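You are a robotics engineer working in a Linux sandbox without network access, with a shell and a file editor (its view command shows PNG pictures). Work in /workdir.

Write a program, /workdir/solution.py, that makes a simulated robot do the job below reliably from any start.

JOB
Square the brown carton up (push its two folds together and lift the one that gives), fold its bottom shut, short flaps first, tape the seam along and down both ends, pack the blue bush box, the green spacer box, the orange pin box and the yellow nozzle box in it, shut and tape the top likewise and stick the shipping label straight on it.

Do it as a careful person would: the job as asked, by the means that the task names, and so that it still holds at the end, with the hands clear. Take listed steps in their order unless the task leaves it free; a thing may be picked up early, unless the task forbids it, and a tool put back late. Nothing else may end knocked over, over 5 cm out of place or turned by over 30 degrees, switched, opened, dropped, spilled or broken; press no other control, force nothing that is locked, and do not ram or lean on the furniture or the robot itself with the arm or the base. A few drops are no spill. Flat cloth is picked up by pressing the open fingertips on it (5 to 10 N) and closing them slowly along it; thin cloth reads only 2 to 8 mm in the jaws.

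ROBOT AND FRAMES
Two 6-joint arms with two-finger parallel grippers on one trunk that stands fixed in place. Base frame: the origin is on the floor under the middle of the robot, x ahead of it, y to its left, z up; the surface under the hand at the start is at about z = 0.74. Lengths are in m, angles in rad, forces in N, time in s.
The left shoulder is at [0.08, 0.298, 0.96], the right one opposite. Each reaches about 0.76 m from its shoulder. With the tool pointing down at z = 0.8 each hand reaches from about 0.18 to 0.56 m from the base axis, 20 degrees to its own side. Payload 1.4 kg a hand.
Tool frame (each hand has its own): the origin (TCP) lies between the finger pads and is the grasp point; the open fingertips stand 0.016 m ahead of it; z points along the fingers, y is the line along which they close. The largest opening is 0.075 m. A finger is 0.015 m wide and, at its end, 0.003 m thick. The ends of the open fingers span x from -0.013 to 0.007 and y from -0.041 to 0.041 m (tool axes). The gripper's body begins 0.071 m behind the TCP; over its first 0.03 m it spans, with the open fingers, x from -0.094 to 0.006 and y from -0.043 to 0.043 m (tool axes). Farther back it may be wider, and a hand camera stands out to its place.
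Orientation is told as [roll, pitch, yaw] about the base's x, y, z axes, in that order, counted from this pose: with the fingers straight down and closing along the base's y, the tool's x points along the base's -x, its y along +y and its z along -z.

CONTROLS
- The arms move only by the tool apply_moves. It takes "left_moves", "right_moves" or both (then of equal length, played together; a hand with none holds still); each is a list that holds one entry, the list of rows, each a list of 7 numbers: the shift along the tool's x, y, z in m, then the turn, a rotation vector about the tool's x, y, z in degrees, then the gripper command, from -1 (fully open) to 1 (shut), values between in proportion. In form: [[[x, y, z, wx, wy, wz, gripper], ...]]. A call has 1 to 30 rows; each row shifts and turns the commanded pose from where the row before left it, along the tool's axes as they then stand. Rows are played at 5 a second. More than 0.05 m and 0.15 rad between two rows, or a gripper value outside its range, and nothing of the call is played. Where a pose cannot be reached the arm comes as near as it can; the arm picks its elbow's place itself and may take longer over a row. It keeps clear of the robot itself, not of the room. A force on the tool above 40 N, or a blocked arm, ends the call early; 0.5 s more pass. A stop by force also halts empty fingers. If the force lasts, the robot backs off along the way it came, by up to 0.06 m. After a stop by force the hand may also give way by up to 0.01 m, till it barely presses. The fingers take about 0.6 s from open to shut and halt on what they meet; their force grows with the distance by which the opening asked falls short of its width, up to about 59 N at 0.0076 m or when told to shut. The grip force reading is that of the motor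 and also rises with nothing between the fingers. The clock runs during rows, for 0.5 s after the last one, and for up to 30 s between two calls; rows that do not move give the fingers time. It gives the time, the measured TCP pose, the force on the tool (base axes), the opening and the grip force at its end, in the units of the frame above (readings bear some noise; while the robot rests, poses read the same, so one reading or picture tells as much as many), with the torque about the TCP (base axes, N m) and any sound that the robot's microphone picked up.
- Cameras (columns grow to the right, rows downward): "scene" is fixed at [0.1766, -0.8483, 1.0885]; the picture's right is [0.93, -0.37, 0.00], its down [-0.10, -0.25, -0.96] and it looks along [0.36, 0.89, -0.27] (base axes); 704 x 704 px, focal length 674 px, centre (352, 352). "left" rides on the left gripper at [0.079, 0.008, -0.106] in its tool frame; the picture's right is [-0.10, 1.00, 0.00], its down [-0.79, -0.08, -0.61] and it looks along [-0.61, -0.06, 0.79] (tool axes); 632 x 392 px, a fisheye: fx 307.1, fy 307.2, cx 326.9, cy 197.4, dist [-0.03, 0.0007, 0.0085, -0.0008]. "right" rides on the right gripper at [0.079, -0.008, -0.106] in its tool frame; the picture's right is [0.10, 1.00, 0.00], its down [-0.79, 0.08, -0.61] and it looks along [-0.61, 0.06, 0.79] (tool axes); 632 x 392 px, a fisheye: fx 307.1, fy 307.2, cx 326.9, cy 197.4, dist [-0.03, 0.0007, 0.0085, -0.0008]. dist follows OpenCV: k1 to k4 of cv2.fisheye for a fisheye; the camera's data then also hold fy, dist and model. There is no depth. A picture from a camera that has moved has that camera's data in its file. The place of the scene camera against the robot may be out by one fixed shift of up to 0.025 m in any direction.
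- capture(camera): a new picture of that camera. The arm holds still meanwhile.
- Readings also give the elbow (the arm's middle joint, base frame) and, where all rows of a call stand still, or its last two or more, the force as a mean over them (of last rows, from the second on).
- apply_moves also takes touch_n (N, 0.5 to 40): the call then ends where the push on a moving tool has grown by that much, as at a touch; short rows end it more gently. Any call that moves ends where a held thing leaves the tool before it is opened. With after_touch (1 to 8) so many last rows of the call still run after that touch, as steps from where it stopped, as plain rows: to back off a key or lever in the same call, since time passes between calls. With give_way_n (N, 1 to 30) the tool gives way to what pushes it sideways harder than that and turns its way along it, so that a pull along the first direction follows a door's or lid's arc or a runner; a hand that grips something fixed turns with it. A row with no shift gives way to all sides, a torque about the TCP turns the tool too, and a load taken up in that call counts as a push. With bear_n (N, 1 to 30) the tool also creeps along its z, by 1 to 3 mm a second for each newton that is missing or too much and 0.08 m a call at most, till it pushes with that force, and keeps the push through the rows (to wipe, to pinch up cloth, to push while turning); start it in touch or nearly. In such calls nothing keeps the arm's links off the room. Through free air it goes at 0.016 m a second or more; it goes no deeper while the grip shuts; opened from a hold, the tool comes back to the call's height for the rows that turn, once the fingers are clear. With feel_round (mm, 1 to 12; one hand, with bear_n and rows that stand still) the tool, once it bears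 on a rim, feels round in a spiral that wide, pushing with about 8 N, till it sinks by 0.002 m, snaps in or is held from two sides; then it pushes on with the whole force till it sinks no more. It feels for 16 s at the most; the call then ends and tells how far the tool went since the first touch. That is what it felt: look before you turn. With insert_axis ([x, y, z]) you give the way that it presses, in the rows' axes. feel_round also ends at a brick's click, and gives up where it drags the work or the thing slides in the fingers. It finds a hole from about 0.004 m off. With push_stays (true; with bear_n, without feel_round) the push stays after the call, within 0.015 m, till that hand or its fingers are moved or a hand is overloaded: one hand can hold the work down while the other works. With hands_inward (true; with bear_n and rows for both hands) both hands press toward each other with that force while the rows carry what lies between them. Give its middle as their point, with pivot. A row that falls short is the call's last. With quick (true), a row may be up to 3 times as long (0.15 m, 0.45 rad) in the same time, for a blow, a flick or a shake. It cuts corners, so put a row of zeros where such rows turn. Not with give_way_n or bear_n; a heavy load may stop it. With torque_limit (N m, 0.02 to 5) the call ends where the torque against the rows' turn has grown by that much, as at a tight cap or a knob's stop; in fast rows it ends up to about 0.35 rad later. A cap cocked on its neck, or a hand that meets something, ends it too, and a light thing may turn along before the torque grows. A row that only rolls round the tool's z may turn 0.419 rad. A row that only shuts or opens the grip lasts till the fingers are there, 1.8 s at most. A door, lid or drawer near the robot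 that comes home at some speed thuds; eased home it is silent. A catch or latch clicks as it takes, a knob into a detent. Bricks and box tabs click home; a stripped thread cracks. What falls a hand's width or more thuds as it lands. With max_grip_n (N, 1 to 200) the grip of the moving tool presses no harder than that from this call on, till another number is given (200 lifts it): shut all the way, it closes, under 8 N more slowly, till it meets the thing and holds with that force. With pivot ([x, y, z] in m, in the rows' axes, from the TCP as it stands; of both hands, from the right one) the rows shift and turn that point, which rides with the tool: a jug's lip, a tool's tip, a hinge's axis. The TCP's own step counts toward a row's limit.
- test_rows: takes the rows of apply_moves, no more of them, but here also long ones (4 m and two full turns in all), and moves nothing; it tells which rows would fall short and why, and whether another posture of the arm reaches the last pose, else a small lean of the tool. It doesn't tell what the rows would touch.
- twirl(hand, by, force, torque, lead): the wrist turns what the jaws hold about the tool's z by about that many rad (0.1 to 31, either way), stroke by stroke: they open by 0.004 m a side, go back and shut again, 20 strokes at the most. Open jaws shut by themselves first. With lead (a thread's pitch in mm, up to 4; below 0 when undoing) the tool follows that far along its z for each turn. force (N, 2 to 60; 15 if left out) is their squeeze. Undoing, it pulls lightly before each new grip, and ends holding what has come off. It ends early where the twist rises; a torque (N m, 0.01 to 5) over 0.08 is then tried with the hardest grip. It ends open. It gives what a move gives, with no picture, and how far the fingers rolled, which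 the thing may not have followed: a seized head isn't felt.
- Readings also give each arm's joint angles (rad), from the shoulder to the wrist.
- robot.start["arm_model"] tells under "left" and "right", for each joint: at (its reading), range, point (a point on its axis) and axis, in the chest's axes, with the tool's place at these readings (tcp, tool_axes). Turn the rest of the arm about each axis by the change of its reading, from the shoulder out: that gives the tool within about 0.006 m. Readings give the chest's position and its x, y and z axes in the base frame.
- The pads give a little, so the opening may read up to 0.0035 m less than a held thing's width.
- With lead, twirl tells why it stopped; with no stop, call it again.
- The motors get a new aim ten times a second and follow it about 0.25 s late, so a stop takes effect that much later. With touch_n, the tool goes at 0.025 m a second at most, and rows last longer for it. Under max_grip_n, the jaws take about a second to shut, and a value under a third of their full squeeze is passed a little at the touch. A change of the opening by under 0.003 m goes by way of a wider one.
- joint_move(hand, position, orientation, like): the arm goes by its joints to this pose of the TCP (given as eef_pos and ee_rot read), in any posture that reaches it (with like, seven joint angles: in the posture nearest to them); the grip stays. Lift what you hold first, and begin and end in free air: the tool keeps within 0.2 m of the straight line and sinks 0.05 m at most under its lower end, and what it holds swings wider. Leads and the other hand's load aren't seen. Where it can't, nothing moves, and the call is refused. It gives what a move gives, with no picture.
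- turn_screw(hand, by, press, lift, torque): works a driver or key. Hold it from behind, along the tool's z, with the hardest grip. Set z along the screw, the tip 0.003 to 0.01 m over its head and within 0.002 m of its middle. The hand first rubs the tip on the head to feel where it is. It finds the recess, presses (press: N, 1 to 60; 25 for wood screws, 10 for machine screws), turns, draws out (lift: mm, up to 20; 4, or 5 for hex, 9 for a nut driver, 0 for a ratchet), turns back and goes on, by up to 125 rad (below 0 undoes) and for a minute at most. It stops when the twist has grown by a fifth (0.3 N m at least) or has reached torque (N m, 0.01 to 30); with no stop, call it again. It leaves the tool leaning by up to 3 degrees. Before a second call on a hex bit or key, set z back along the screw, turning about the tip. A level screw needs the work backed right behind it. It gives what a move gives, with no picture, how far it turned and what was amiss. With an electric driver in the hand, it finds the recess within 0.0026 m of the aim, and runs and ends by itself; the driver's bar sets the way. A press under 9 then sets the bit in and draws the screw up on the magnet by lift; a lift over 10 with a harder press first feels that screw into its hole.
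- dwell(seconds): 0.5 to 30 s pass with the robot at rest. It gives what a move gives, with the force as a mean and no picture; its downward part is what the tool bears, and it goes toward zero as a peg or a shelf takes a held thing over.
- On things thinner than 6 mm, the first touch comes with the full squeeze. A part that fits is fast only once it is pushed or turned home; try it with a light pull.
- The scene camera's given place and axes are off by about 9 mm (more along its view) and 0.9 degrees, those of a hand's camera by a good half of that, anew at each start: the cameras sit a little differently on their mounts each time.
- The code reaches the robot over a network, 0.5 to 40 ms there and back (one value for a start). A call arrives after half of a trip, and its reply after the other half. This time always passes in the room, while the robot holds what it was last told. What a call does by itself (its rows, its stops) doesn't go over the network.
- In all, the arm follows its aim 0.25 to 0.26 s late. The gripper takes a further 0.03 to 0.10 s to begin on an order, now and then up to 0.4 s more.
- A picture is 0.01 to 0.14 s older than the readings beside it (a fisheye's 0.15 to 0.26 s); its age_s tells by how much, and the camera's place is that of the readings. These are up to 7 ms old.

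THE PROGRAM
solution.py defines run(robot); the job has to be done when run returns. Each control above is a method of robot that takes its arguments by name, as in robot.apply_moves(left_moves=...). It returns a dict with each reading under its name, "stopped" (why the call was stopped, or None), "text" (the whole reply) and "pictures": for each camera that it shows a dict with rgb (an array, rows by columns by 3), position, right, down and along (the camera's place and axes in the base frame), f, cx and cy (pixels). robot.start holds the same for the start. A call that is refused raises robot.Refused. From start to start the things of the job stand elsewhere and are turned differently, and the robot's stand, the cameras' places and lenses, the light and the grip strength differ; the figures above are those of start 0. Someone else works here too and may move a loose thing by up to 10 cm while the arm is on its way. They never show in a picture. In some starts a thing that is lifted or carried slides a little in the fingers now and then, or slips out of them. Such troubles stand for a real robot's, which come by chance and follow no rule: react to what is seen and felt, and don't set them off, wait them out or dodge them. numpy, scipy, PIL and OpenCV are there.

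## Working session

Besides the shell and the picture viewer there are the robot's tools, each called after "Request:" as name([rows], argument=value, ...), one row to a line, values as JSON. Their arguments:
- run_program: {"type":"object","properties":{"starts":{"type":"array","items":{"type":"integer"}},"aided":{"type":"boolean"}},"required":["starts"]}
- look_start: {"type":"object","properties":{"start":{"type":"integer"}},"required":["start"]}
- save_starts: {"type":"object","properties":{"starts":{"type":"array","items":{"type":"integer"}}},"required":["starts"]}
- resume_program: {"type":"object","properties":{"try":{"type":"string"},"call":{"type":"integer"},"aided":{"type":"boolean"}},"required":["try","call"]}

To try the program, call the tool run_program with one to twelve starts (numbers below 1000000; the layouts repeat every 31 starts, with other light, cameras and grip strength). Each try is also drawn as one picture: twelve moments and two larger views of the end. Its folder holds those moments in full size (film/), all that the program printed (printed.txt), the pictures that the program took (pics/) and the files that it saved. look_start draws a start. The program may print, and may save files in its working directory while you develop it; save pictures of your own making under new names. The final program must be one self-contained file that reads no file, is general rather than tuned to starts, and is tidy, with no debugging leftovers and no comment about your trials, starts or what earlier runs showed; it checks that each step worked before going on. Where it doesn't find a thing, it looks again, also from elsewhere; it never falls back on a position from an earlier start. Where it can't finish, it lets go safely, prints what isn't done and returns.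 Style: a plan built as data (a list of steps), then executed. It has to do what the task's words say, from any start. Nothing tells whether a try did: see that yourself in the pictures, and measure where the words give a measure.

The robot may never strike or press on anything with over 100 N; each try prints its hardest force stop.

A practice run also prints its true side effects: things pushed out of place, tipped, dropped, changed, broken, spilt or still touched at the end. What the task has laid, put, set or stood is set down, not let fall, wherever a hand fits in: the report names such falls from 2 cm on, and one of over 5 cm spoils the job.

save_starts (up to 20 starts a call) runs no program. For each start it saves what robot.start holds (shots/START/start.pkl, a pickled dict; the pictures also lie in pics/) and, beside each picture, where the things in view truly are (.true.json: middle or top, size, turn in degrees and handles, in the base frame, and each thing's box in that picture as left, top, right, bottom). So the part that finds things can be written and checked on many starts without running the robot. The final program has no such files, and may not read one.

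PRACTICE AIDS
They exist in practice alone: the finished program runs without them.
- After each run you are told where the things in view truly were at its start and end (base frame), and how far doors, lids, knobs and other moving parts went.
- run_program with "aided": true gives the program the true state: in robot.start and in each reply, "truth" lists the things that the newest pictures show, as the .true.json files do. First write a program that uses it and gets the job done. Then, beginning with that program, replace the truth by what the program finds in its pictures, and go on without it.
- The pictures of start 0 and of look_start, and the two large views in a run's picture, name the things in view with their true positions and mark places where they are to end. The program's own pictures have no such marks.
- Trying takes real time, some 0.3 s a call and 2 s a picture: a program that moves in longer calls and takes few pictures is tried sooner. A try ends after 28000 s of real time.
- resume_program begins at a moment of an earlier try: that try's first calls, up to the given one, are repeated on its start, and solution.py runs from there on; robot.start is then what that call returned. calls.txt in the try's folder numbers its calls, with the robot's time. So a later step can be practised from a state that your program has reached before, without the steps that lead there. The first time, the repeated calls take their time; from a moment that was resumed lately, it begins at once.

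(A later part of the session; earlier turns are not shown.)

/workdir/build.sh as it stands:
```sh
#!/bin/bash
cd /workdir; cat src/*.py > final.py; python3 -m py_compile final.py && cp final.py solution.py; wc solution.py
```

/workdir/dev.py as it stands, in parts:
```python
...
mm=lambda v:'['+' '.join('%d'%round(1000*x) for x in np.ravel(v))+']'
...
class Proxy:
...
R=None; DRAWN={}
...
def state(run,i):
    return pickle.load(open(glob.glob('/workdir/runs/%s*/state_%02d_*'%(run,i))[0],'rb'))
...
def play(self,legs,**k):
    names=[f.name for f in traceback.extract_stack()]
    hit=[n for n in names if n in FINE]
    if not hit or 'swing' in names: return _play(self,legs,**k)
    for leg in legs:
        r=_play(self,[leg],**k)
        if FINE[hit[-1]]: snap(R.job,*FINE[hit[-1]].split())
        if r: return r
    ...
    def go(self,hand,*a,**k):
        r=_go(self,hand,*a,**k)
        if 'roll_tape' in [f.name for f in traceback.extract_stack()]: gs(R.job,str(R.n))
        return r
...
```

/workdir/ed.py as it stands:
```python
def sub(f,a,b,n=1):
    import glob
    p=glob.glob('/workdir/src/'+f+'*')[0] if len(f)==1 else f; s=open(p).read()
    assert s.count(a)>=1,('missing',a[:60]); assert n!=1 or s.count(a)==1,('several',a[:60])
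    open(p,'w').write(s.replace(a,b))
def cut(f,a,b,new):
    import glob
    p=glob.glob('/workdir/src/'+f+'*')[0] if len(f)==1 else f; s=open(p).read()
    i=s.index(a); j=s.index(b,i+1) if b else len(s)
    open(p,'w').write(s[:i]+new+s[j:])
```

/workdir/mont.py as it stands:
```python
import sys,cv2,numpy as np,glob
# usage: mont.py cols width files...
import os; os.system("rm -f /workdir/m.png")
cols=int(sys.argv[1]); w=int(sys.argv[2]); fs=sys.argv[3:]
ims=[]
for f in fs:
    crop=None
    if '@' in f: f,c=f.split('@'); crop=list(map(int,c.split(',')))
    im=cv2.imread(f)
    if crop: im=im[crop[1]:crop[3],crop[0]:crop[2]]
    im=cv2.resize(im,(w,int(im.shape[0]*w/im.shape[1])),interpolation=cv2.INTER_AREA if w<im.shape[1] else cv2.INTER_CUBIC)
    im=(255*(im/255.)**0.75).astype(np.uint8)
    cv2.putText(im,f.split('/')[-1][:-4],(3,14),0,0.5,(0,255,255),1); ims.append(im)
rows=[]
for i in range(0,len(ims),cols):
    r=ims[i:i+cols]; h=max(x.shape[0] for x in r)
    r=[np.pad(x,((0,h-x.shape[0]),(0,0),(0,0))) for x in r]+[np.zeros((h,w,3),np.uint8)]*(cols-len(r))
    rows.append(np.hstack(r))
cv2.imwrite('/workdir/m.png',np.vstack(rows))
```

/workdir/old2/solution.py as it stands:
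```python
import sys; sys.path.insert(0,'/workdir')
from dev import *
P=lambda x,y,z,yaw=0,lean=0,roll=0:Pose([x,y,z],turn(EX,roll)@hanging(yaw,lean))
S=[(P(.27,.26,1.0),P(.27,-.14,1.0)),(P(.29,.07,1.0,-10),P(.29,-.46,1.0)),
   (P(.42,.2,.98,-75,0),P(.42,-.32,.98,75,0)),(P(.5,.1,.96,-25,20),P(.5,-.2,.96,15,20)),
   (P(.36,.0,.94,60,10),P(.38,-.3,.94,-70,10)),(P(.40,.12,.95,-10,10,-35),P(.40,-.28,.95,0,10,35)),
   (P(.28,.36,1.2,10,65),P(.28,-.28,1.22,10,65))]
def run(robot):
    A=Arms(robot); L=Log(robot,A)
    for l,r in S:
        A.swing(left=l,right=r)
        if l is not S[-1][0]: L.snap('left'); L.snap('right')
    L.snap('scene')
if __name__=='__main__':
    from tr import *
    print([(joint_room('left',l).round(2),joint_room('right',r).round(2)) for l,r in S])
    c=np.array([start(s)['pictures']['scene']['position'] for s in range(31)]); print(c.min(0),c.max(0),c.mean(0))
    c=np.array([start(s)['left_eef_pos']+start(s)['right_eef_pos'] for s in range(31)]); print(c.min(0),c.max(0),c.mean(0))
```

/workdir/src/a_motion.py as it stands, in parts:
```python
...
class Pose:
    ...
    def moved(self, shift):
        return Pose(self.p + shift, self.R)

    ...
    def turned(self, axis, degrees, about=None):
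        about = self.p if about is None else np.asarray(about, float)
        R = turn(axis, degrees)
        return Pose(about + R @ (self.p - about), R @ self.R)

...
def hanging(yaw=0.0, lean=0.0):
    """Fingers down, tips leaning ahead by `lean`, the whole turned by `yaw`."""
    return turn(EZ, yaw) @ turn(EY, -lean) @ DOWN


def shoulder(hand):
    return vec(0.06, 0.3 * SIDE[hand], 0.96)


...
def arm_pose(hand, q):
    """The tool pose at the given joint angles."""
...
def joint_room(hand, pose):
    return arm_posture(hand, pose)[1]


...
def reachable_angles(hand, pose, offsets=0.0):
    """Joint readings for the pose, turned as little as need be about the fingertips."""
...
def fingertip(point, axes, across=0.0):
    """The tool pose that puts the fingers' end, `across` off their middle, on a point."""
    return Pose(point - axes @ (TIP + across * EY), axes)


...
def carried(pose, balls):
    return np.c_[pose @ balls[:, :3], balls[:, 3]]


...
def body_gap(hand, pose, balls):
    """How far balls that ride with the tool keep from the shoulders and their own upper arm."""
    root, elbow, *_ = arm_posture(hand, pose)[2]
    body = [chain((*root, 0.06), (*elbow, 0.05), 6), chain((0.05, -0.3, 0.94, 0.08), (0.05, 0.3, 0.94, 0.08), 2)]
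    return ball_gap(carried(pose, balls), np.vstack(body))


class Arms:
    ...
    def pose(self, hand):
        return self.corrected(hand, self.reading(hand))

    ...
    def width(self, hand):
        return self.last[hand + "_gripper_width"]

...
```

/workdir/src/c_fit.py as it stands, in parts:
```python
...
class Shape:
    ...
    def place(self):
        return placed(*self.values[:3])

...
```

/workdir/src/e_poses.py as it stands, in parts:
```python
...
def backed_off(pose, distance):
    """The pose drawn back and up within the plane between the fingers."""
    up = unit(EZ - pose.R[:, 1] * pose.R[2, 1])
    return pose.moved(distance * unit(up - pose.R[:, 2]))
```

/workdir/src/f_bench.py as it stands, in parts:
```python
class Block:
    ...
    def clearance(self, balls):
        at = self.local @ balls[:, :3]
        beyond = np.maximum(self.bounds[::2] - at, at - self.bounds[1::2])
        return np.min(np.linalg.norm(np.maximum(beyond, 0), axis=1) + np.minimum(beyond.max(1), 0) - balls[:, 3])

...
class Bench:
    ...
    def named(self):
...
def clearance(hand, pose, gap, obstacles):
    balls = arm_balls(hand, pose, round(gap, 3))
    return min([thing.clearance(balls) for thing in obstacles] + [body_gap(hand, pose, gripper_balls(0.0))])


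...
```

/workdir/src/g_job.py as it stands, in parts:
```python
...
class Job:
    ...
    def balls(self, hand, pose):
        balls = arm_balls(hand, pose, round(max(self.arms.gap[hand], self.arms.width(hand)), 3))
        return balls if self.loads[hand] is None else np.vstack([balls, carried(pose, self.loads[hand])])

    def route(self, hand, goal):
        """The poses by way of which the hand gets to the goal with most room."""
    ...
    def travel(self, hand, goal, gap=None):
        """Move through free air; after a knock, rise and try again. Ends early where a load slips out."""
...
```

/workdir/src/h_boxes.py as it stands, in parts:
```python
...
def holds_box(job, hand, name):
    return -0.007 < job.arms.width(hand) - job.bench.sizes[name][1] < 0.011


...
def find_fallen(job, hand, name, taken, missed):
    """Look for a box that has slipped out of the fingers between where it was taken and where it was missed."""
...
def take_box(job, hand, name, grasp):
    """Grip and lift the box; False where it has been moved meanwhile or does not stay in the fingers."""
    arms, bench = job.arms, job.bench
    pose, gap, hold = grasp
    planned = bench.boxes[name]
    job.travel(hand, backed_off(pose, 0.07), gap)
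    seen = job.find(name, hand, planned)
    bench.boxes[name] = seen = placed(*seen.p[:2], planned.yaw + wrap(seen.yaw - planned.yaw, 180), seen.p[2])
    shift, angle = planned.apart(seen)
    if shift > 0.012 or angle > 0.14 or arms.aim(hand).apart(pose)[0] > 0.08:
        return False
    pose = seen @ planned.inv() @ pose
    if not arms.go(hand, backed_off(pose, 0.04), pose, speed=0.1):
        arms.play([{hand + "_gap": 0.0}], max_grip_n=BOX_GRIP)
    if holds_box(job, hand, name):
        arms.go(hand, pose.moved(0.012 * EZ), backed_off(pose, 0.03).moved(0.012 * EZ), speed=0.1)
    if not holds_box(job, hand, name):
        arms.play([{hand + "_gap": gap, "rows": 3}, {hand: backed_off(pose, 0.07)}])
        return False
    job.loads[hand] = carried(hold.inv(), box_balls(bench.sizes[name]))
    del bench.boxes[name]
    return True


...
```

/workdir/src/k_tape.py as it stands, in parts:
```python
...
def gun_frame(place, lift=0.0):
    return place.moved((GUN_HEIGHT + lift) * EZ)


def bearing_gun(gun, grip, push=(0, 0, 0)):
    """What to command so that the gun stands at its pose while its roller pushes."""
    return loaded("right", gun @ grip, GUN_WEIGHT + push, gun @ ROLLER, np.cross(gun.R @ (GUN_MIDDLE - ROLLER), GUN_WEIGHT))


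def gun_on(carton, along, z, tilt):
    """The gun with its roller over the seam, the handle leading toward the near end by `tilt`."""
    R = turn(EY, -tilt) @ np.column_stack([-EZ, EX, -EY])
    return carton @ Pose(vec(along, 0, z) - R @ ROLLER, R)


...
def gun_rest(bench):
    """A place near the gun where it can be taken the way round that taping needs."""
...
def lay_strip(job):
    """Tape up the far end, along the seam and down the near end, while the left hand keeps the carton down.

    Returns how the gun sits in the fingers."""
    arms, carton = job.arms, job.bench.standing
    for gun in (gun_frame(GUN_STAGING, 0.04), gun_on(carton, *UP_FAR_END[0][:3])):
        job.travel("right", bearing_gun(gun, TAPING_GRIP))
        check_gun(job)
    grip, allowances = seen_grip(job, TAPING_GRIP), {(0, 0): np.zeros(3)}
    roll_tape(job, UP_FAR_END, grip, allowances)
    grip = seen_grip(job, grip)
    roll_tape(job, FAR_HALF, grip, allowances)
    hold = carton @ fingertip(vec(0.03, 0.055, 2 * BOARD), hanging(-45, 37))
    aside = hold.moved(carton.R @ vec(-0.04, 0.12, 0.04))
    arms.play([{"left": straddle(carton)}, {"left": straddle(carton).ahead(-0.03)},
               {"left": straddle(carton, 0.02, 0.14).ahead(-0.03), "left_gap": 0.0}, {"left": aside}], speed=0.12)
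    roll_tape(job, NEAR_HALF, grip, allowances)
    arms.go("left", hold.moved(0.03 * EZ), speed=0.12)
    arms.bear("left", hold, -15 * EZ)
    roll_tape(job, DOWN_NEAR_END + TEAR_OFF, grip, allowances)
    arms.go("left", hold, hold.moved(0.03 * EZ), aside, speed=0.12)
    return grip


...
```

```bash
cd /workdir && python3 mont.py 3 520 runs/100_start1/o024* runs/100_start1/o03[0-7]*; grep -h "left the tool" runs/0[89]*/log.txt | cut -c1-150 | grep -v drag_gun | head -40
```

```text
#39 t76 shift_a_box:92>set_box:74 |l [331 95 800] F[-1 1 -2] w15.7 c[431 -207 742] t0 in[388 -197 828] y-103.0 rw=2stopped in row 3 (left hand): the h
#365 t629 pack:38>travel:78 |l [469 104 995] F[4 -2 1] w15.9 c[375 -193 792] t90 bbf=90 fbf=90 rw=91heard: thud stopped in row 16 (left hand): the hel
#377 t633 pack:38>travel:78 |l [595 -54 978] F[1 0 1] w18.4 c[376 -196 792] t90 rw=92stopped in row 9 (left hand): the held thing left the tool; the c
#151 t271 is_blocked:114><genexpr>:114 |l [363 -27 1024] F[0 1 4] w0.0 c[351 -197 876] t90 rw=78stopped in row 2 (left hand): the held thing left the 
#452 t782 pack:37>take_box:57 |l [328 176 807] F[-1 0 0] w17.8 c[355 -208 792] t90 fbf=90 rw=92stopped in row 3 (left hand): the held thing left the t
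#201 t340 is_blocked:114><genexpr>:114 |l [410 0 1020] F[0 1 1] w0.0 c[416 -165 876] t90 ftf=3 rw=74stopped in row 2 (left hand): the held thing left 
#340 t564 pack:38>travel:78 |l [314 380 956] F[-1 -2 -1] w25.9 c[355 -203 792] t90 fbf=90 rw=92stopped in row 13 (left hand): the held thing left the 
#355 t596 pack:38>travel:78 |l [277 378 924] F[-2 0 0] w12.8 c[355 -203 792] t90 fbf=90 rw=92stopped in row 8 (left hand): the held thing left the too
#34 t59 set_box:77>travel:78 |l [446 174 924] F[1 -1 1] w20.4 c[501 -229 742] t0 in[460 -245 828] y-68.0 stopped in row 9 (left hand): the held thing 
#28 t58 set_box:77>travel:78 |l [287 252 918] F[3 -1 -1] w18.2 c[448 -190 742] t0 in[409 -211 828] y-62.0 rw=2heard: thud stopped in row 26 (left hand
#39 t76 set_box:77>travel:78 |l [442 -5 795] F[-3 3 0] w16.4 c[495 -230 742] t0 in[451 -226 828] y-94.0 stopped in row 1 (left hand): the held thing l
#238 t384 lay_strip:147>travel:78 |r [681 -408 1034] F[1 0 1] w0.0 c[468 -172 876] t90 in[503 -92 921] y-24.0 bbf=72 fbf=63 ftf=3 lbf=97 rbf=89 rw=88h
#534 t824 lay_strip:204>travel:78 |r [587 -329 1040] F[0 0 1] w0.0 c[386 -203 792] t90 btf=81 fbf=90 ftf=89 ltf=90 rbf=90 rtf=95 rw=90stopped in row 1
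#362 t610 pack:38>travel:78 |l [293 154 937] F[0 -1 1] w19.5 c[391 -222 792] t90 fbf=90 rbf=90 rw=90stopped in row 8 (left hand): the held thing left 
#39 t82 set_box:77>travel:78 |l [388 148 875] F[-2 2 0] w16.1 c[450 -95 742] t0 in[405 -95 828] y-90.0 stopped in row 8 (left hand): the held thing le
#58 t124 set_box:77>travel:78 |l [475 18 813] F[-4 3 0] w17.1 c[443 -220 742] t0 in[398 -221 828] y-89.0 stopped in row 10 (left hand): the held thing
#70 t135 shift_a_box:94>take_box:60 |r [739 -106 835] F[7 3 -2] w14.8 c[502 -228 742] t0 in[460 -245 829] y-68.0 stopped in row 3 (right hand): the he
```

View /workdir/m.png

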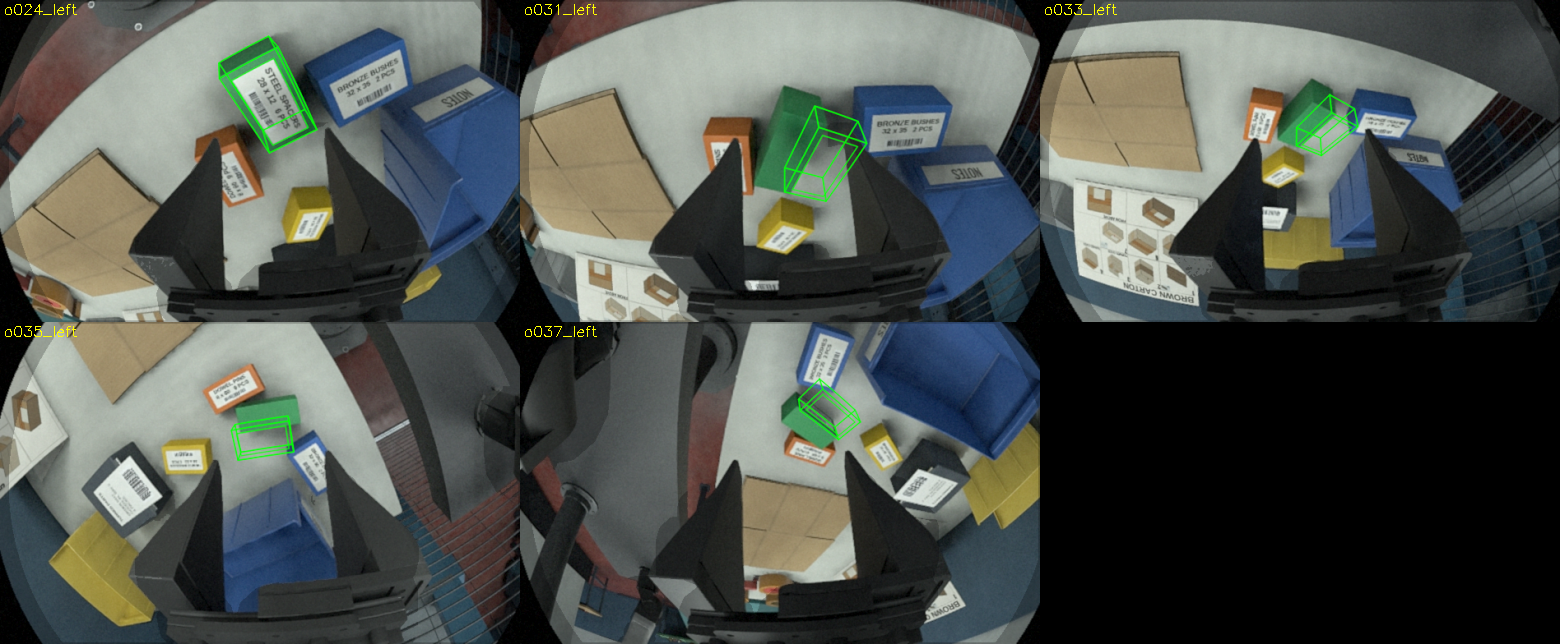

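```bash
cd /workdir && cat > e.py <<'E'
from ed import *
sub('h','''    if not holds_box(job, hand, name):
        arms.play([{hand + "_gap": gap, "rows": 3}, {hand: backed_off(pose, 0.07)}])
        return False
''','''    if not holds_box(job, hand, name):
        if arms.width(hand) > 0.027:
            arms.go(hand, pose.moved(0.012 * EZ), pose, touch_n=8)
        arms.play([{hand + "_gap": gap, "rows": 3}, {hand: backed_off(pose, 0.07)}])
        find_fallen(job, hand, name, seen.p, seen.p)
        return False
''')
E
python3 e.py; cat src/l_pack.py; cat > t.py <<'E'
from dev import *
for r in ('100_start2','100_start3','100_start55','100_start13'):
    job,i,n,T=state(r,6); A,B=job.arms,job.bench
    B.gun=None; job.loads['right']=carried(TAPING_GRIP.inv(),GUN_BALLS)
    a=bearing_gun(gun_frame(GUN_STAGING,.04),TAPING_GRIP); A.sent['right']=arm_pose('right',reachable_angles('right',a,A.offsets['right']))
    goal=bearing_gun(gun_on(B.standing,*UP_FAR_END[0][:3]),TAPING_GRIP)
    print(r,mm(a.p),[mm(p.p) for p in job.route('right',goal)])
    q0,q1=reachable_angles('right',a),reachable_angles('right',goal); print(q0,q1)
    if r=='100_start3':
      for s in np.linspace(0,1,9):
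        P=arm_pose('right',q0+s*(q1-q0)); G=P@TAPING_GRIP.inv(); b=job.balls('right',P)
        print(' ',mm(P.p),'hub',mm(G@HUB),'roller',mm(G@ROLLER),'z',G.R[:,2].round(1),{k:round(1000*x.clearance(b)) for k,x in B.named().items() if x and x.clearance(b)<.04},'own',round(1000*body_gap('right',P,job.loads['right'])))
E
python3 t.py
```

```text
FLOOR = TABLE + 0.008
# Side and box underneath: two stacks in the far half leave room to crease the near flap inward.
STACKS = {"blue": (-1, None), "green": (1, None), "orange": (-1, "blue"), "yellow": (1, "green")}


def way_into_carton(bench, name, hold):
    """The hand's way down to the box's place in the carton, leaning over as far as its reach demands."""
    side, below = STACKS[name]
    carton, tip = bench.standing, hold @ TIP
    place = placed(*(carton @ vec(0.066, 0.035 * side, 0))[:2], carton.yaw, FLOOR + (bench.sizes[below][2] if below else 0))
    way = []
    for lift in np.linspace(carton.p[2] + FLAP + 0.04 - place.p[2], 0, 6):
        poses = [place @ fingertip(tip + lift * EZ, turn(EX, 5 * side) @ turn(EY, -more) @ hold.R) for more in range(0, 40, 2)]
        way.append(first_in_reach("left", poses, 0.11))
    return way


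def is_inside(job, name):
    """Look down into the carton: whether the box's colour shows within its opening."""
    carton = job.bench.standing
    job.travel("left", watching("left", carton @ vec(0.03, 0, -0.06), carton @ vec(-0.03, 0.01, 0.15))[0], OPENING)
    view, = job.sight.look("left")
    opening = view.paint([carton @ rectangle(*box_area((LONG, SHORT)))])
    return np.sum(opening & view.mask(name) & ~view.hidden) > 150


def pack(job, name):
    bench = job.bench
    for _ in range(8):
        job.travel("right", watching("right", bench.standing.p, bench.standing @ vec(0, -0.2, 0.18))[0], OPENING)
        grasp = next(bench.grasps("left", name, bench.boxes[name], PACKING_WAYS, bench.obstacles(name)), None)
        if not grasp:
            if not shift_a_box(job, [name]) and not shift_a_box(job, list(bench.boxes)):
                break
        elif take_box(job, "left", name, grasp):
            job.travel("left", way_into_carton(bench, name, grasp[2])[0])
            if holds_box(job, "left", name):
                find_carton(job, free=("right",))
            set_box(job, "left", name, way_into_carton(bench, name, grasp[2]))
            last_held = job.arms.pose("left").p
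            if is_inside(job, name):
                return
            find_fallen(job, "left", name, grasp[0].p, last_held)
    raise Failed(f"the {name} box cannot be packed")
100_start2 [455 -475 808] ['[451 -205 1326]', '[587 -171 1167]']
[-0.433  1.265  0.566  1.516  1.553  0.091] [-0.025  0.48   1.058  0.42   0.42  -0.609]
100_start3 [455 -475 808] ['[456 -225 1328]', '[593 -199 1168]']
[-0.433  1.265  0.566  1.516  1.553  0.091] [-0.061  0.4    1.198  0.273  0.523 -0.516]
  [455 -475 808] hub [365 -452 818] roller [303 -349 819] z [ 0. -0.  1.] {} own 131
  [500 -452 831] hub [408 -439 820] roller [336 -343 811] z [-0.2 -0.1  1. ] {} own 167
  [542 -425 863] hub [453 -422 831] roller [374 -336 809] z [-0.4 -0.1  0.9] {} own 204
  [577 -394 902] hub [499 -402 851] roller [414 -326 812] z [-0.6 -0.3  0.8] {} own 242
  [604 -358 949] hub [542 -376 881] roller [457 -313 824] z [-0.7 -0.4  0.6] {} own 280
  [621 -320 1001] hub [580 -345 921] roller [501 -296 845] z [-0.7 -0.5  0.4] {'carton': 6} own 313
  [625 -279 1057] hub [609 -309 970] roller [543 -272 877] z [-0.7 -0.6  0.3] {'carton': 12} own 337
  [616 -238 1113] hub [627 -269 1026] roller [580 -243 919] z [-0.6 -0.8  0.1] {'carton': 30} own 346
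  [593 -199 1168] hub [631 -226 1087] roller [607 -208 971] z [-0.5 -0.9 -0. ] {} own 339
100_start55 [455 -475 808] ['[592 -178 1298]', '[612 -173 1170]']
[-0.433  1.265  0.566  1.516  1.553  0.091] [ 0.004  0.456  1.129  0.231  0.615 -0.457]
100_start13 [455 -475 808] ['[454 -211 1326]', '[591 -180 1167]']
[-0.433  1.265  0.566  1.516  1.553  0.091] [-0.038  0.471  1.076  0.392  0.439 -0.589]
```

```bash
cd /workdir && cat > t.py <<'E'
from dev import *
from multiprocessing import Pool
def one(a):
    r,st=a
    job,i,n,T=state(r,st); A,B=job.arms,job.bench
    B.gun=None; job.loads['right']=carried(TAPING_GRIP.inv(),GUN_BALLS)
    mid=gun_on(B.standing,END+.09,-.075,30).moved(-.11*B.standing.R[:,1]); mid=mid.moved((TABLE+.07-(mid@ROLLER)[2])*EZ)
    way=[bearing_gun(g,TAPING_GRIP) for g in (gun_frame(GUN_STAGING,.025),mid.turned(mid.R[:,0],35,mid@ROLLER),gun_on(B.standing,*UP_FAR_END[0][:3]))]
    o='%s %d:'%(r,st)
    for a,goal in zip(way,way[1:]):
        A.sent['right']=arm_pose('right',reachable_angles('right',a,A.offsets['right']))
        o+=' '+str([mm(p.p) for p in job.route('right',goal)])+' room %.2f'%joint_room('right',goal)
        q0,q1=reachable_angles('right',a),reachable_angles('right',goal)
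        if r=='100_start3':
          for s in np.linspace(0,1,5):
            P=arm_pose('right',q0+s*(q1-q0)); G=P@TAPING_GRIP.inv(); b=job.balls('right',P)
            o+='\n  '+str((mm(P.p),'hub',mm(G@HUB),'roller',mm(G@ROLLER),'z',G.R[:,2].round(1).tolist(),{k:round(1000*x.clearance(b)) for k,x in B.named().items() if x and x.clearance(b)<.09 and k!='stand'}))
    return o
print('\n'.join(Pool(4).map(one,[('100_start3',6),('100_start2',6),('100_start55',6),('100_start13',6),('098_start22',14),('098_start27',14),('098_start19',14)])))
E
python3 t.py
```

```text
100_start3 6: ['[454 -475 854]', '[497 -309 1151]', '[517 -309 1021]'] room 0.07
  ('[455 -475 793]', 'hub', '[365 -452 804]', 'roller', '[303 -349 806]', 'z', [0.0, -0.0, 1.0], {'table': 40, 'rolls': 55})
  ('[551 -465 784]', 'hub', '[466 -459 745]', 'roller', '[397 -369 705]', 'z', [-0.5, 0.0, 0.9], {'table': -56, 'rolls': 74})
  ('[609 -432 831]', 'hub', '[557 -449 755]', 'roller', '[502 -382 672]', 'z', [-0.9, -0.1, 0.5], {'table': -84, 'rolls': 82})
  ('[603 -377 919]', 'hub', '[600 -416 834]', 'roller', '[585 -375 722]', 'z', [-1.0, -0.2, 0.0], {'table': -28, 'carton': 79})
  ('[517 -309 1021]', 'hub', '[564 -360 958]', 'roller', '[604 -342 846]', 'z', [-0.8, -0.5, -0.4], {'carton': 52}) ['[593 -199 1168]'] room 0.49
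  ('[517 -309 1021]', 'hub', '[564 -360 958]', 'roller', '[604 -342 846]', 'z', [-0.8, -0.5, -0.4], {'carton': 52})
  ('[574 -288 1038]', 'hub', '[620 -334 971]', 'roller', '[644 -315 855]', 'z', [-0.8, -0.6, -0.3], {'carton': 79})
  ('[608 -261 1071]', 'hub', '[652 -302 1000]', 'roller', '[659 -282 882]', 'z', [-0.7, -0.7, -0.2], {})
  ('[614 -230 1117]', 'hub', '[656 -265 1040]', 'roller', '[647 -245 922]', 'z', [-0.6, -0.8, -0.1], {'carton': 90})
  ('[593 -199 1168]', 'hub', '[631 -226 1087]', 'roller', '[607 -208 971]', 'z', [-0.5, -0.9, -0.0], {'carton': 52})
100_start2 6: ['[454 -475 854]', '[509 -292 1149]', '[529 -292 1019]'] room 0.08 ['[587 -171 1167]'] room 0.38
100_start55 6: ['[454 -475 854]', '[513 -282 1153]', '[533 -281 1023]'] room 0.10 ['[612 -173 1170]'] room 0.58
100_start13 6: ['[454 -475 854]', '[508 -298 1150]', '[528 -298 1020]'] room 0.08 ['[591 -180 1167]'] room 0.40
098_start22 14: ['[454 -475 854]', '[538 -270 1152]', '[558 -269 1022]'] room 0.14 ['[624 -152 1085]'] room 0.48
098_start27 14: ['[454 -475 854]', '[477 -322 1148]', '[496 -323 1018]'] room 0.04 ['[566 -207 1082]'] room 0.39
098_start19 14: ['[454 -475 854]', '[488 -310 1149]', '[508 -311 1019]'] room 0.05 ['[574 -193 1082]'] room 0.39
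```

```bash
cd /workdir && cat > e.py <<'E'
from ed import *
sub('k','''    for gun in (gun_frame(GUN_STAGING, 0.04), gun_on(carton, *UP_FAR_END[0][:3])):
        job.travel("right", bearing_gun(gun, TAPING_GRIP))
''','''    ready = bearing_gun(gun_on(carton, *UP_FAR_END[0][:3]), TAPING_GRIP)
    for pose in (bearing_gun(gun_frame(GUN_STAGING, 0.03), TAPING_GRIP), ready.turned(EZ, -10, shoulder("right")), ready):
        job.travel("right", pose)
''')
E
python3 e.py; cat > t.py <<'E'
from dev import *
from multiprocessing import Pool
def one(a):
    r,st=a
    job,i,n,T=state(r,st); A,B=job.arms,job.bench; place=gun_rest(B) if joint_room("right", gun_frame(B.gun) @ TAPING_GRIP) < 0.05 else B.gun
    B.gun=None; job.loads['right']=carried(TAPING_GRIP.inv(),GUN_BALLS)
    ready=bearing_gun(gun_on(B.standing,*UP_FAR_END[0][:3]),TAPING_GRIP); bg=lambda g:bearing_gun(g,TAPING_GRIP)
    way=[bg(gun_frame(place,.012)),bg(gun_frame(GUN_STAGING,.03)),ready.turned(EZ, -10, shoulder("right")),ready]
    o='%s %d: %s %d'%(r,st,mm(place.p[:2]),place.yaw)
    for a,goal in [*zip(way,way[1:]),(bg(gun_on(B.standing,*TEAR_OFF[-1][:3])),bg(gun_frame(place,.04)))]:
        A.sent['right']=arm_pose('right',reachable_angles('right',a,A.offsets['right']))
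        o+=' '+mm([p.p[2] for p in job.route('right',goal)])
        if goal is ready: A.sent['left']=B.standing @ fingertip(vec(-.01, 0.175, .047), hanging(-45, 37))
    return o+mm(a.p)
print('\n'.join(Pool(4).map(one,[('100_start3',6),('100_start2',6),('100_start55',6),('100_start13',6),('098_start22',14),('098_start27',14),('098_start19',14),('098_start27',6)])))
E
python3 t.py; grep -n "def stand_clear" -A25 src/*.py | cut -d- -f3-
```

```text
100_start3 6: [414 -486] 41 [1099 859 798] [1168] [1168] [1028 808][279 -11 1233]
100_start2 6: [355 -487] 40 [829 798] [1167] [1167] [1293 937 807][251 -31 1233]
100_start55 6: [463 -618] 35 [859 798] [1170] [1170] [940 810][304 24 1233]
100_start13 6: [400 -660] 30 [859 798] [1167] [1167] [940 810][259 -28 1233]
098_start22 14: [477 -584] 39 [859 798] [1145 1085] [1085] [810][295 7 1150]
098_start27 14: [378 -609] 29 [859 798] [1082] [1082] [869 809][240 -40 1149]
098_start19 14: [410 -676] 26 [859 798] [1142 1082] [1082] [810][244 -35 1149]
098_start27 6: [380 -608] 29 [859 798] [1168] [1168] [1292 939 809][260 -19 1232]
src/m_label.py:161:def stand_clear(job):
    """Put down what is still held, and take both hands out of the way."""
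    arms, bench = job.arms, job.bench
    if bench.gun_home and not bench.gun and holds_gun(job):
        lay_gun(job, *bench.gun_taken)
    for h in HANDS:
        if job.loads[h] is not None and not job.has_lost(h):
            arms.go(h, arms.aim(h).moved((TABLE + 0.03 - arms.aim(h).p[2]) * EZ), touch_n=10)
        job.loads[h] = None
        arms.play([{h + "_gap": min(OPENING, arms.width(h) + 0.015), "rows": 3}])
        job.travel(h, resting(h), OPENING)
```

```bash
cd /workdir && cp solution.py drop_exp.py && ./build.sh
```

```text
  2512  15437 122862 solution.py
```

Request:
run_program(starts=[124,125])

```text
start 124: the program ran to its end; ended at 1022 s after 644 calls; force stops 0; side effects: none; picture: runs/101_start124/film.png
truly, at the start (base frame, m): brown carton middle [0.45, -0.045, 0.742], turned -90.0 degrees; blue bush box middle [0.367, 0.144, 0.759], turned -154.0 degrees; brown carton inside top [0.405, -0.045, 0.828], turned -90.0 degrees; green spacer box middle [0.307, 0.296, 0.757], turned -155.0 degrees; orange pin box middle [0.516, 0.154, 0.755], turned 67.0 degrees; yellow nozzle box middle [0.435, 0.281, 0.758], turned -174.0 degrees; shipping label middle [0.62, 0.205, 0.815], turned -90.0 degrees; brown carton front bottom flap middle [0.356, -0.045, 0.742], turned to 0.0 degrees (shut 90.0, open 0.0); brown carton left bottom flap middle [0.36, -0.01, 0.749], turned to 0.0 degrees (shut 90.0, open 0.0); brown carton back bottom flap middle [0.356, -0.215, 0.752], turned to 0.0 degrees (shut 90.0, open 0.0); brown carton left wall middle [0.45, -0.01, 0.749], turned to 2.0 degrees (shut 90.0, open 0.0); brown carton right bottom flap middle [0.36, -0.25, 0.745], turned to -0.0 degrees (shut 90.0, open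 0.0); brown carton back wall middle [0.45, -0.215, 0.752], turned to 178.0 degrees (shut 90.0, open 0.0); brown carton right wall middle [0.45, -0.25, 0.745], turned to 2.0 degrees (shut 90.0, open 0.0); notes bin middle [0.52, 0.415, 0.802], turned -90.0 degrees; brown carton left top flap middle [0.54, -0.01, 0.749], turned to 0.0 degrees (shut 90.0, open 0.0)
truly, at the end (base frame, m): brown carton middle [0.386, -0.205, 0.792], turned 153.0 degrees; shipping label middle [0.411, -0.152, 0.845], turned -119.0 degrees; brown carton front top flap middle [0.405, -0.166, 0.843], turned to 90.1 degrees (shut 90.0, open 0.0); brown carton right top flap middle [0.354, -0.09, 0.835], turned to 94.9 degrees (shut 90.0, open 0.0); brown carton left top flap middle [0.493, -0.163, 0.839], turned to 89.9 degrees (shut 90.0, open 0.0); brown carton back top flap middle [0.441, -0.086, 0.843], turned to 90.1 degrees (shut 90.0, open 0.0); brown carton right wall middle [0.315, -0.071, 0.792], turned to 88.5 degrees (shut 90.0, open 0.0); brown carton front bottom flap middle [0.405, -0.166, 0.742], turned to 90.0 degrees (shut 90.0, open 0.0); notes bin middle [0.52, 0.415, 0.802], turned -90.0 degrees; red tape gun middle [0.479, -0.467, 0.769], turned 10.0 degrees; brown carton left wall middle [0.532, -0.181, 0.792], turned to 88.5 degrees (shut 90.0, open 0.0); brown carton back wall middle [0.461, -0.048, 0.792], turned to 91.5 degrees (shut 90.0, open 0.0); small parcel tape roll middle [0.4, -0.66, 0.764], turned -90.0 degrees
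truly, parts that move: brown carton front bottom flap turns from 90 (shut) to 0 (open) degrees: 0 at the start, -1.5 to 90.3 on the way, 90 at the end; brown carton left bottom flap turns from 90 (shut) to 0 (open) degrees: 0 at the start, 0 to 162.8 on the way, 89.7 at the end; brown carton back bottom flap turns from 90 (shut) to 0 (open) degrees: 0 at the start, -0.1 to 90.3 on the way, 90 at the end; brown carton left wall turns from 90 (shut) to 0 (open) degrees: 2 at the start, 2 to 135 on the way, 88.5 at the end; brown carton right bottom flap turns from 90 (shut) to 0 (open) degrees: -0 at the start, -0 to 102 on the way, 89.7 at the end; brown carton back wall turns from 90 (shut) to 0 (open) degrees: 178 at the start, 45 to 178 on the way, 91.5 at the end; brown carton right wall turns from 90 (shut) to 0 (open) degrees: 2 at the start, 2 to 135 on the way, 88.5 at the end; brown carton left top flap turns from 90 (shut) to 0 (open) degrees: 0 at the start, 0 to 101.2 on the way, 89.9 at the end
Done.

start 125: the program ran to its end; ended at 959 s after 613 calls; force stops 0; side effects: none; picture: runs/101_start125/film.png
truly, at the start (base frame, m): brown carton middle [0.4, -0.095, 0.742], turned -90.0 degrees; blue bush box middle [0.31, 0.274, 0.759], turned 6.0 degrees; brown carton inside top [0.355, -0.095, 0.828], turned -90.0 degrees; green spacer box middle [0.295, 0.195, 0.757], turned -87.0 degrees; orange pin box middle [0.35, 0.132, 0.755], turned 84.0 degrees; yellow nozzle box middle [0.468, 0.174, 0.758], turned -122.0 degrees; shipping label middle [0.57, 0.155, 0.815], turned -90.0 degrees; brown carton left bottom flap middle [0.31, -0.06, 0.749], turned to 0.0 degrees (shut 90.0, open 0.0); brown carton front bottom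 flap middle [0.306, -0.095, 0.742], turned to 0.0 degrees (shut 90.0, open 0.0); brown carton left wall middle [0.4, -0.06, 0.749], turned to 2.0 degrees (shut 90.0, open 0.0); brown carton left top flap middle [0.49, -0.06, 0.749], turned to 0.0 degrees (shut 90.0, open 0.0); brown carton front top flap middle [0.494, -0.095, 0.742], turned to 0.0 degrees (shut 90.0, open 0.0); brown carton back bottom flap middle [0.306, -0.265, 0.752], turned to 0.0 degrees (shut 90.0, open 0.0); brown carton back wall middle [0.4, -0.265, 0.752], turned to 178.0 degrees (shut 90.0, open 0.0); brown carton right bottom flap middle [0.31, -0.3, 0.745], turned to -0.0 degrees (shut 90.0, open 0.0); brown carton right wall middle [0.4, -0.3, 0.745], turned to 2.0 degrees (shut 90.0, open 0.0)
truly, at the end (base frame, m): brown carton middle [0.386, -0.195, 0.792], turned 153.0 degrees; shipping label middle [0.413, -0.142, 0.845], turned -119.0 degrees; brown carton front top flap middle [0.406, -0.157, 0.843], turned to 90.2 degrees (shut 90.0, open 0.0); notes bin middle [0.47, 0.365, 0.802], turned -90.0 degrees; brown carton right top flap middle [0.354, -0.08, 0.835], turned to 96.2 degrees (shut 90.0, open 0.0); brown carton left top flap middle [0.494, -0.154, 0.839], turned to 89.9 degrees (shut 90.0, open 0.0); brown carton back top flap middle [0.443, -0.078, 0.843], turned to 90.1 degrees (shut 90.0, open 0.0); brown carton right wall middle [0.316, -0.061, 0.792], turned to 88.8 degrees (shut 90.0, open 0.0); red tape gun middle [0.431, -0.512, 0.769], turned 10.0 degrees; brown carton left wall middle [0.533, -0.173, 0.792], turned to 88.8 degrees (shut 90.0, open 0.0); brown carton back bottom flap middle [0.443, -0.078, 0.742], turned to 90.0 degrees (shut 90.0, open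 0.0); brown carton back wall middle [0.463, -0.039, 0.792], turned to 91.2 degrees (shut 90.0, open 0.0); label feeder middle [0.596, 0.155, 0.777], turned -90.0 degrees
truly, parts that move: brown carton left bottom flap turns from 90 (shut) to 0 (open) degrees: 0 at the start, 0 to 162.1 on the way, 89.7 at the end; brown carton front bottom flap turns from 90 (shut) to 0 (open) degrees: 0 at the start, -1.7 to 90.3 on the way, 90 at the end; brown carton left wall turns from 90 (shut) to 0 (open) degrees: 2 at the start, 2 to 135 on the way, 88.8 at the end; brown carton left top flap turns from 90 (shut) to 0 (open) degrees: 0 at the start, -4.4 to 96.4 on the way, 89.9 at the end; brown carton front top flap turns from 90 (shut) to 0 (open) degrees: 0 at the start, -0.8 to 90.3 on the way, 90.2 at the end; brown carton back bottom flap turns from 90 (shut) to 0 (open) degrees: 0 at the start, -0.1 to 90.3 on the way, 90 at the end; brown carton back wall turns from 90 (shut) to 0 (open) degrees: 178 at the start, 45 to 178 on the way, 91.2 at the end; brown carton right bottom flap turns from 90 (shut) to 0 (open) degrees: -0 at the start, -0 to 99 on the way, 89.7 at the end
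Done.
```

View /workdir/runs/101_start124/film.png

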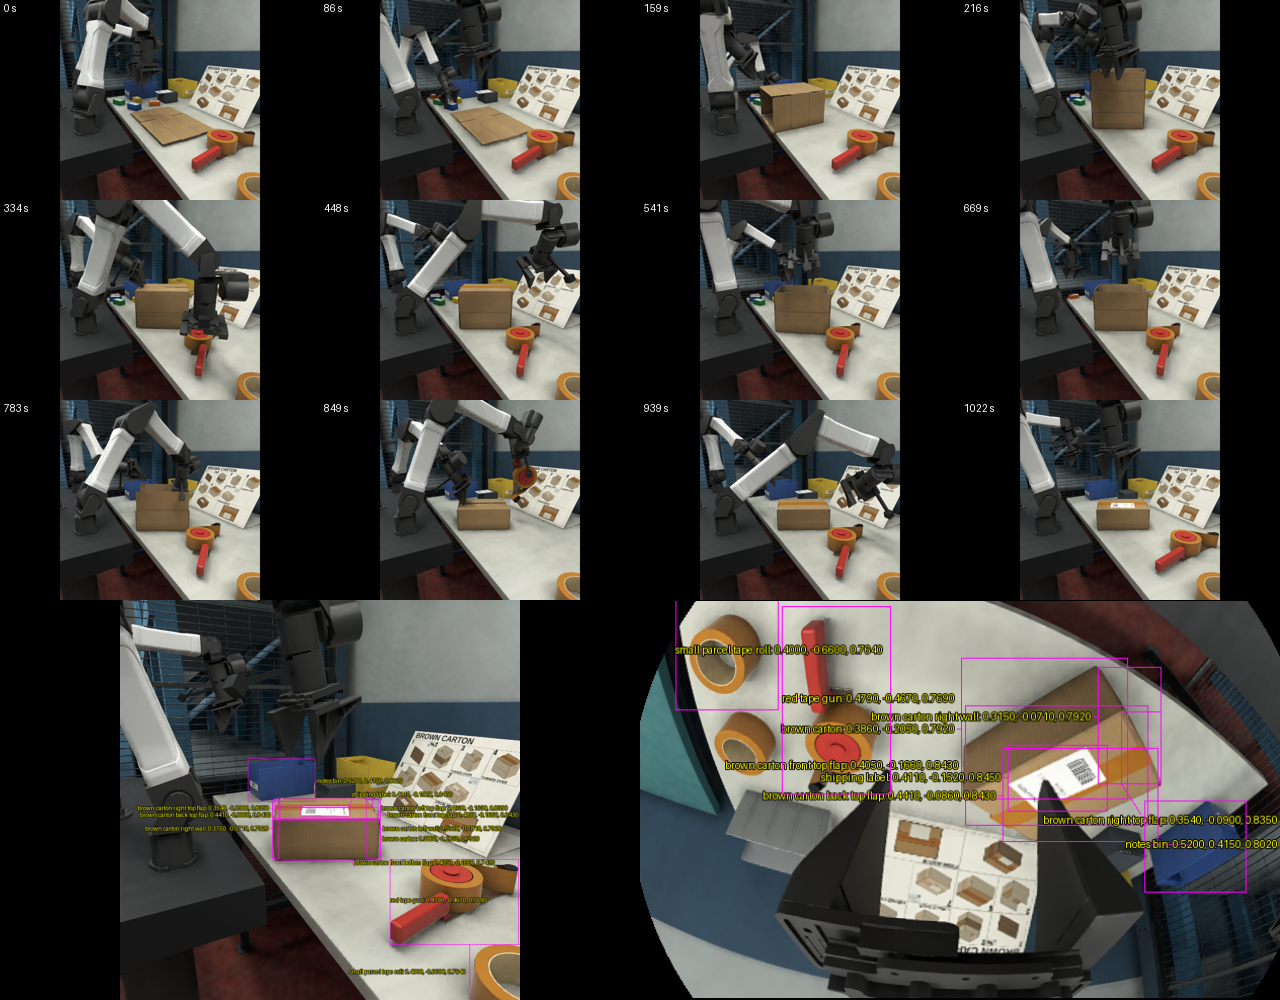

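```bash
cd /workdir && cp solution.py good_101.py && cat src/m_label.py | head -160; ls runs/101_start124 runs/101_start124/film; cat tz.py
```

```text
LABEL_BITE, LABEL_GAP = 0.012, 0.03
LABEL_FREE = LABEL[1] - LABEL[0] - LABEL_BITE
LABEL_SPOT = Pose((0, -0.04, 2 * BOARD - 0.001))


def label_grip(roll, skew, across):
    """The fingers on the label's free end, in the label's axes; their pads bend it without twisting it."""
    return fingertip(vec(LABEL[0] + LABEL_BITE, across, 0), turn(EY, 22 + 0.1 * abs(skew)) @ hanging(skew, 90) @ turn(EZ, roll))


def peeling(label, grip):
    """The hand's way to the label, and up and back with it."""
    return [label @ grip.moved(vec(x, 0, z))
            for x, z in ((-0.04, 0.014), (-0.02, 0.004), (0, 0.003), (0.004, 0.03), (0.02, 0.07), (0.02, 0.11), (-0.03, 0.12))]


def laying(spot, grip):
    """The hand's way down with the label, whose far edge comes to rest first."""
    return [spot @ grip.moved(vec(LABEL_FREE * (1 - cos(angle)), 0, LABEL_FREE * sin(angle) + above))
            for angle, above in ((42, 0.025), (42, 0), (30, 0), (18, 0), (4, 0))]


def on_label(spot, along, across=0.0, above=0.0):
    return spot @ fingertip(vec(along, across, above), hanging(90, 10))


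def lookout(carton):
    return watching("right", carton @ LABEL_SPOT.p, carton @ vec(0.09, -0.15, 0.15))[0]


def lying_label(job, views, guess, leeway):
    """Where a flat label lies, its height within about `leeway` of the guess; None where there is none."""
    shape = Shape(lambda v: placed(*v) @ rectangle(*LABEL), [("white", quads(0, 1))],
                  (*guess.p[:2], guess.yaw, guess.p[2]), (*LOOSE, leeway))
    job.sight.fit(views, [shape], (20, 10, 5, 3))
    return placed(*shape.values) if shape.agreement > 0.6 else None


def label_slip(job, views, grip):
    """How the label, which droops from the left hand, has shifted and turned about the fingertips."""
    def slid(v):
        return placed(*v[:3], 0).moved(grip @ TIP) @ Pose(-(grip @ TIP))

    def build(v):
        slopes = np.array([(cos(angle), 0, -sin(angle)) for angle in vec(0.2, 0.75, 1, 1.1) * v[3]])
        spine = np.cumsum(np.vstack([LABEL[0] * EX, slopes * LABEL[1] / 2]), axis=0)
        return grip.inv() @ slid(v) @ np.vstack([spine + y * EY for y in LABEL[2:]])

    faces = [(i, i + 1, i + 6, i + 5) for i in range(4)]
    shape = Shape(build, [("white", faces)], (0, 0, 0, 30), (0.008, 0.008, 10, 10), "left")
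    job.sight.fit(views, [shape], (25, 12, 6, 3))
    return slid(shape.values) if shape.agreement > 0.45 and shape.doubt[2] < 1.5 else Pose()


def choose_label_grip(bench, carton):
    """The margin and the grip with which the left hand can peel the label off and lay it on a carton that stands there."""
    others = bench.obstacles("label", "carton")

    def room(grip):
        ways = ((peeling(bench.feeder.moved(FEEDER[5] * EZ), grip), LABEL_GAP, others + [standing_block(carton, 0, 2 * HALF_SHUT)]),
                (laying(carton @ LABEL_SPOT, grip), 0.0, others))
        return min(margin("left", pose, gap, obstacles) for way, gap, obstacles in ways for pose in way)

    grips = (label_grip(roll, skew, across - 0.0004 * skew) for across in (0, 0.012, -0.012)
             for skew in (0, -15, 15, -30, 30, -45, 45, -60) for roll in (90, -90) if abs(across - 0.0004 * skew) < 0.026)
    return first_good(((room(grip), grip) for grip in grips), 0.015)


def drag_carton(job, goal):
    """Slide the shut carton along with the right hand's fingertips pressed on its top."""
    arms, bench = job.arms, job.bench
    touch = fingertip(2 * BOARD * EZ, hanging(35, 8))
    job.travel("right", (bench.standing @ touch).moved(0.07 * EZ), OPENING)
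    find_carton(job, SHUT)
    start = bench.standing
    arms.go("right", (start @ touch).moved(0.02 * EZ))
    met = start.inv() @ arms.bear("right", start @ touch, -10 * EZ)
    pull = 4 * (goal.p - start.p) / max(start.apart(goal)[0], 0.04) - 10 * EZ
    arms.go("right", *(loaded("right", start.toward(goal, share) @ met, pull) for share in np.linspace(0, 1, 6)),
            loaded("right", goal @ met, -5 * EZ), goal @ met, (goal @ met).moved(0.11 * EZ), speed=0.07, spin=25)
    bench.stand(goal, SHUT)
    find_carton(job, SHUT)


def clear_way_to_label(job):
    """Slide the carton aside, if the left hand needs its room to get at the label."""
    bench = job.bench
    places = [placed(bench.work.p[0], bench.work.p[1] - shift, bench.work.yaw - angle, bench.standing.p[2])
              for angle in (0, 16, 32) for shift in (0.06, 0.1, 0.13, 0.16)]
    for _ in range(3):
        now = choose_label_grip(bench, bench.standing)[0]
        if now > 0.01:
            return
        free = (p for p in places if min(thing.clearance(standing_block(p).rim()) for thing in bench.fixtures()) > 0.03)
        room, goal = first_good(((choose_label_grip(bench, place.moved(0.025 * EY))[0], place) for place in free), 0.015)
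        if room < now + 0.004:
            return
        drag_carton(job, goal)


def take_label(job):
    """Pinch the label's free end and peel it off the feeder; returns how it sits in the left hand."""
    arms, bench = job.arms, job.bench
    for _ in range(5):
        job.go_and_see("left", bench.feeder.p + FEEDER[5] * EZ, 0.26)
        bench.feeder = job.find("feeder", "left", bench.feeder)
        clear_way_to_label(job)
        job.travel("right", lookout(bench.standing).moved(-0.08 * EY), OPENING)
        label, grip = bench.feeder.moved(FEEDER[5] * EZ), choose_label_grip(bench, bench.standing)[1]
        job.travel("left", peeling(label, grip)[-1], LABEL_GAP)
        views = job.sight.look("left")
        shape = feeder_shape((*label.p[:2], label.yaw))
        job.sight.fit(views, [shape])
        if shape.agreement < 0.25 or shape.place.apart(bench.feeder)[0] > 0.02:
            continue
        way = peeling(lying_label(job, views, label, 0.006) or label, grip)
        arms.go("left", way[0], speed=0.12)
        arms.play([{"left": way[1]}, {"left": way[2]}, {"left_gap": 0.0, "rows": 5}], speed=0.06)
        if arms.width("left") < 0.002:
            arms.go("left", *way[3:], speed=0.05)
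            if evidence(job.sight.look("left"), "dark", label @ level_grid((-0.02, 0.05, -0.033, 0.033), 0)).mean() > -0.1:
                return grip
        arms.play([{"left_gap": LABEL_GAP, "rows": 3}, {"left": way[0]}], speed=0.06)
    raise Failed("the label cannot be taken")


def stick_label(job):
    """Lay the label along one top flap, hold it down while the left hand lets go, and press it on all over."""
    arms, bench = job.arms, job.bench
    grip = take_label(job)
    job.travel("left", laying(bench.standing @ LABEL_SPOT, grip)[0].moved(0.02 * EZ))
    arms.play([{"left": laying(bench.standing @ LABEL_SPOT, grip)[0], "right": lookout(bench.standing)}], speed=0.1)
    views = job.sight.look("right", "scene")
    find_carton(job, SHUT, views=views, free=("right",))
    spot = bench.standing @ LABEL_SPOT
    way = laying(spot, label_slip(job, views, grip).inv() @ grip)
    arms.go("left", *way, speed=0.05)
    arms.go("right", on_label(spot, 0.045, 0, 0.03), gap=0.0)
    met = arms.bear("right", on_label(spot, 0.045), -7 * EZ)
    spot = spot.moved(met.p - on_label(spot, 0.045).p)

    def dab(*at):
        return [on_label(spot, *at, 0.012), *[loaded("right", on_label(spot, *at), -9 * EZ)] * 3, on_label(spot, *at, 0.012)]

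    arms.go("right", dab(0.045)[-1], *dab(0.02)[:-1], speed=0.08)
    arms.play([{"left_gap": 0.012, "rows": 3}, {"left": way[-1].moved(spot.R @ vec(-0.03, 0, 0.003)), "speed": 0.03},
               {"left": way[-1].moved(spot.R @ vec(-0.06, 0.04, 0.06))}])
    job.travel("left", resting("left"), OPENING)
    arms.play([{"right": dab(0.02)[-1]}, {"right_gap": 0.049, "rows": 3}])
    arms.go("right", *(pose for at in product((0.02, 0, -0.02), (0, -0.026, 0.026)) for pose in dab(*at)), speed=0.08)
    arms.go("right", lookout(bench.standing), gap=OPENING)
    views = job.sight.look("right", "scene")
    find_carton(job, SHUT, views=views)
    label = lying_label(job, views, bench.standing @ LABEL_SPOT, 0.002)
    if not label or abs(wrap(label.yaw - bench.standing.yaw)) > 5:
        raise Failed("the label does not lie straight on the carton")


runs/101_start124:
calls.txt
film
film.png
pics
printed.txt
solution.py

runs/101_start124/film:
00_0s.png
01_86s.png
02_159s.png
03_216s.png
04_334s.png
05_448s.png
06_541s.png
07_669s.png
08_783s.png
09_849s.png
10_939s.png
11_1022s.png
import sys
from dev import *
def crop(run,call,K,end,s=5):
    v,S,T=loadview(glob.glob('runs/%s*/v%03d.pkl'%(run,call))[0])
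    y,z=np.meshgrid(np.arange(-.1,.1,.0005),np.arange(.02,-.11,-.0005))
    P=K@np.dstack([np.full_like(y,end*HALF_LONG),y,z]); im=sample(v.rgb,v.project(P)); im=np.clip(im*130/np.median(im[...,0]),0,255).astype(np.uint8)[...,::-1].copy()
    for zz in(-.008,-.023,-.038):
        for yy in(-0.05, -0.04, 0.04, 0.05, -0.012, -0.004, 0.004, 0.012): cv2.circle(im,(int((yy+.1)*2000),int((.02-zz)*2000)),1,(0,255,0))
    cv2.putText(im,'%s %d %d'%(run[-2:],call,end),(3,12),0,.45,(0,255,255)); return im
if __name__=='__main__':
    B=TABLE+HALF_TUBE+HINGE; U=TABLE+HALF_SHUT+HINGE
    import re
    ims=[]
    for run in sys.argv[1:]:
        L=open(glob.glob('runs/%s*/log.txt'%run)[0]).read().split('\n'); top=False
        for i,l in enumerate(L):
            if l.startswith('== 14'): top=True
            if l.endswith('contrast'):
                f=[x for x in L[:i] if 'fit card' in x][-1]; n=[float(x) for x in re.findall(r'-?[\d.]+',f)[:3]]; c=int([x for x in L[:i] if x.endswith(' left')][-1].split()[0][1:])
                K=placed(n[0]/1000,n[1]/1000,n[2],U if top else B); ims+=[crop(run,c,K,-1),crop(run,c+1,K,1)]
    while len(ims)%4: ims.append(ims[0]*0)
    cv2.imwrite('m.png',np.vstack([np.hstack(ims[i:i+4]) for i in range(0,len(ims),4)]))
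```

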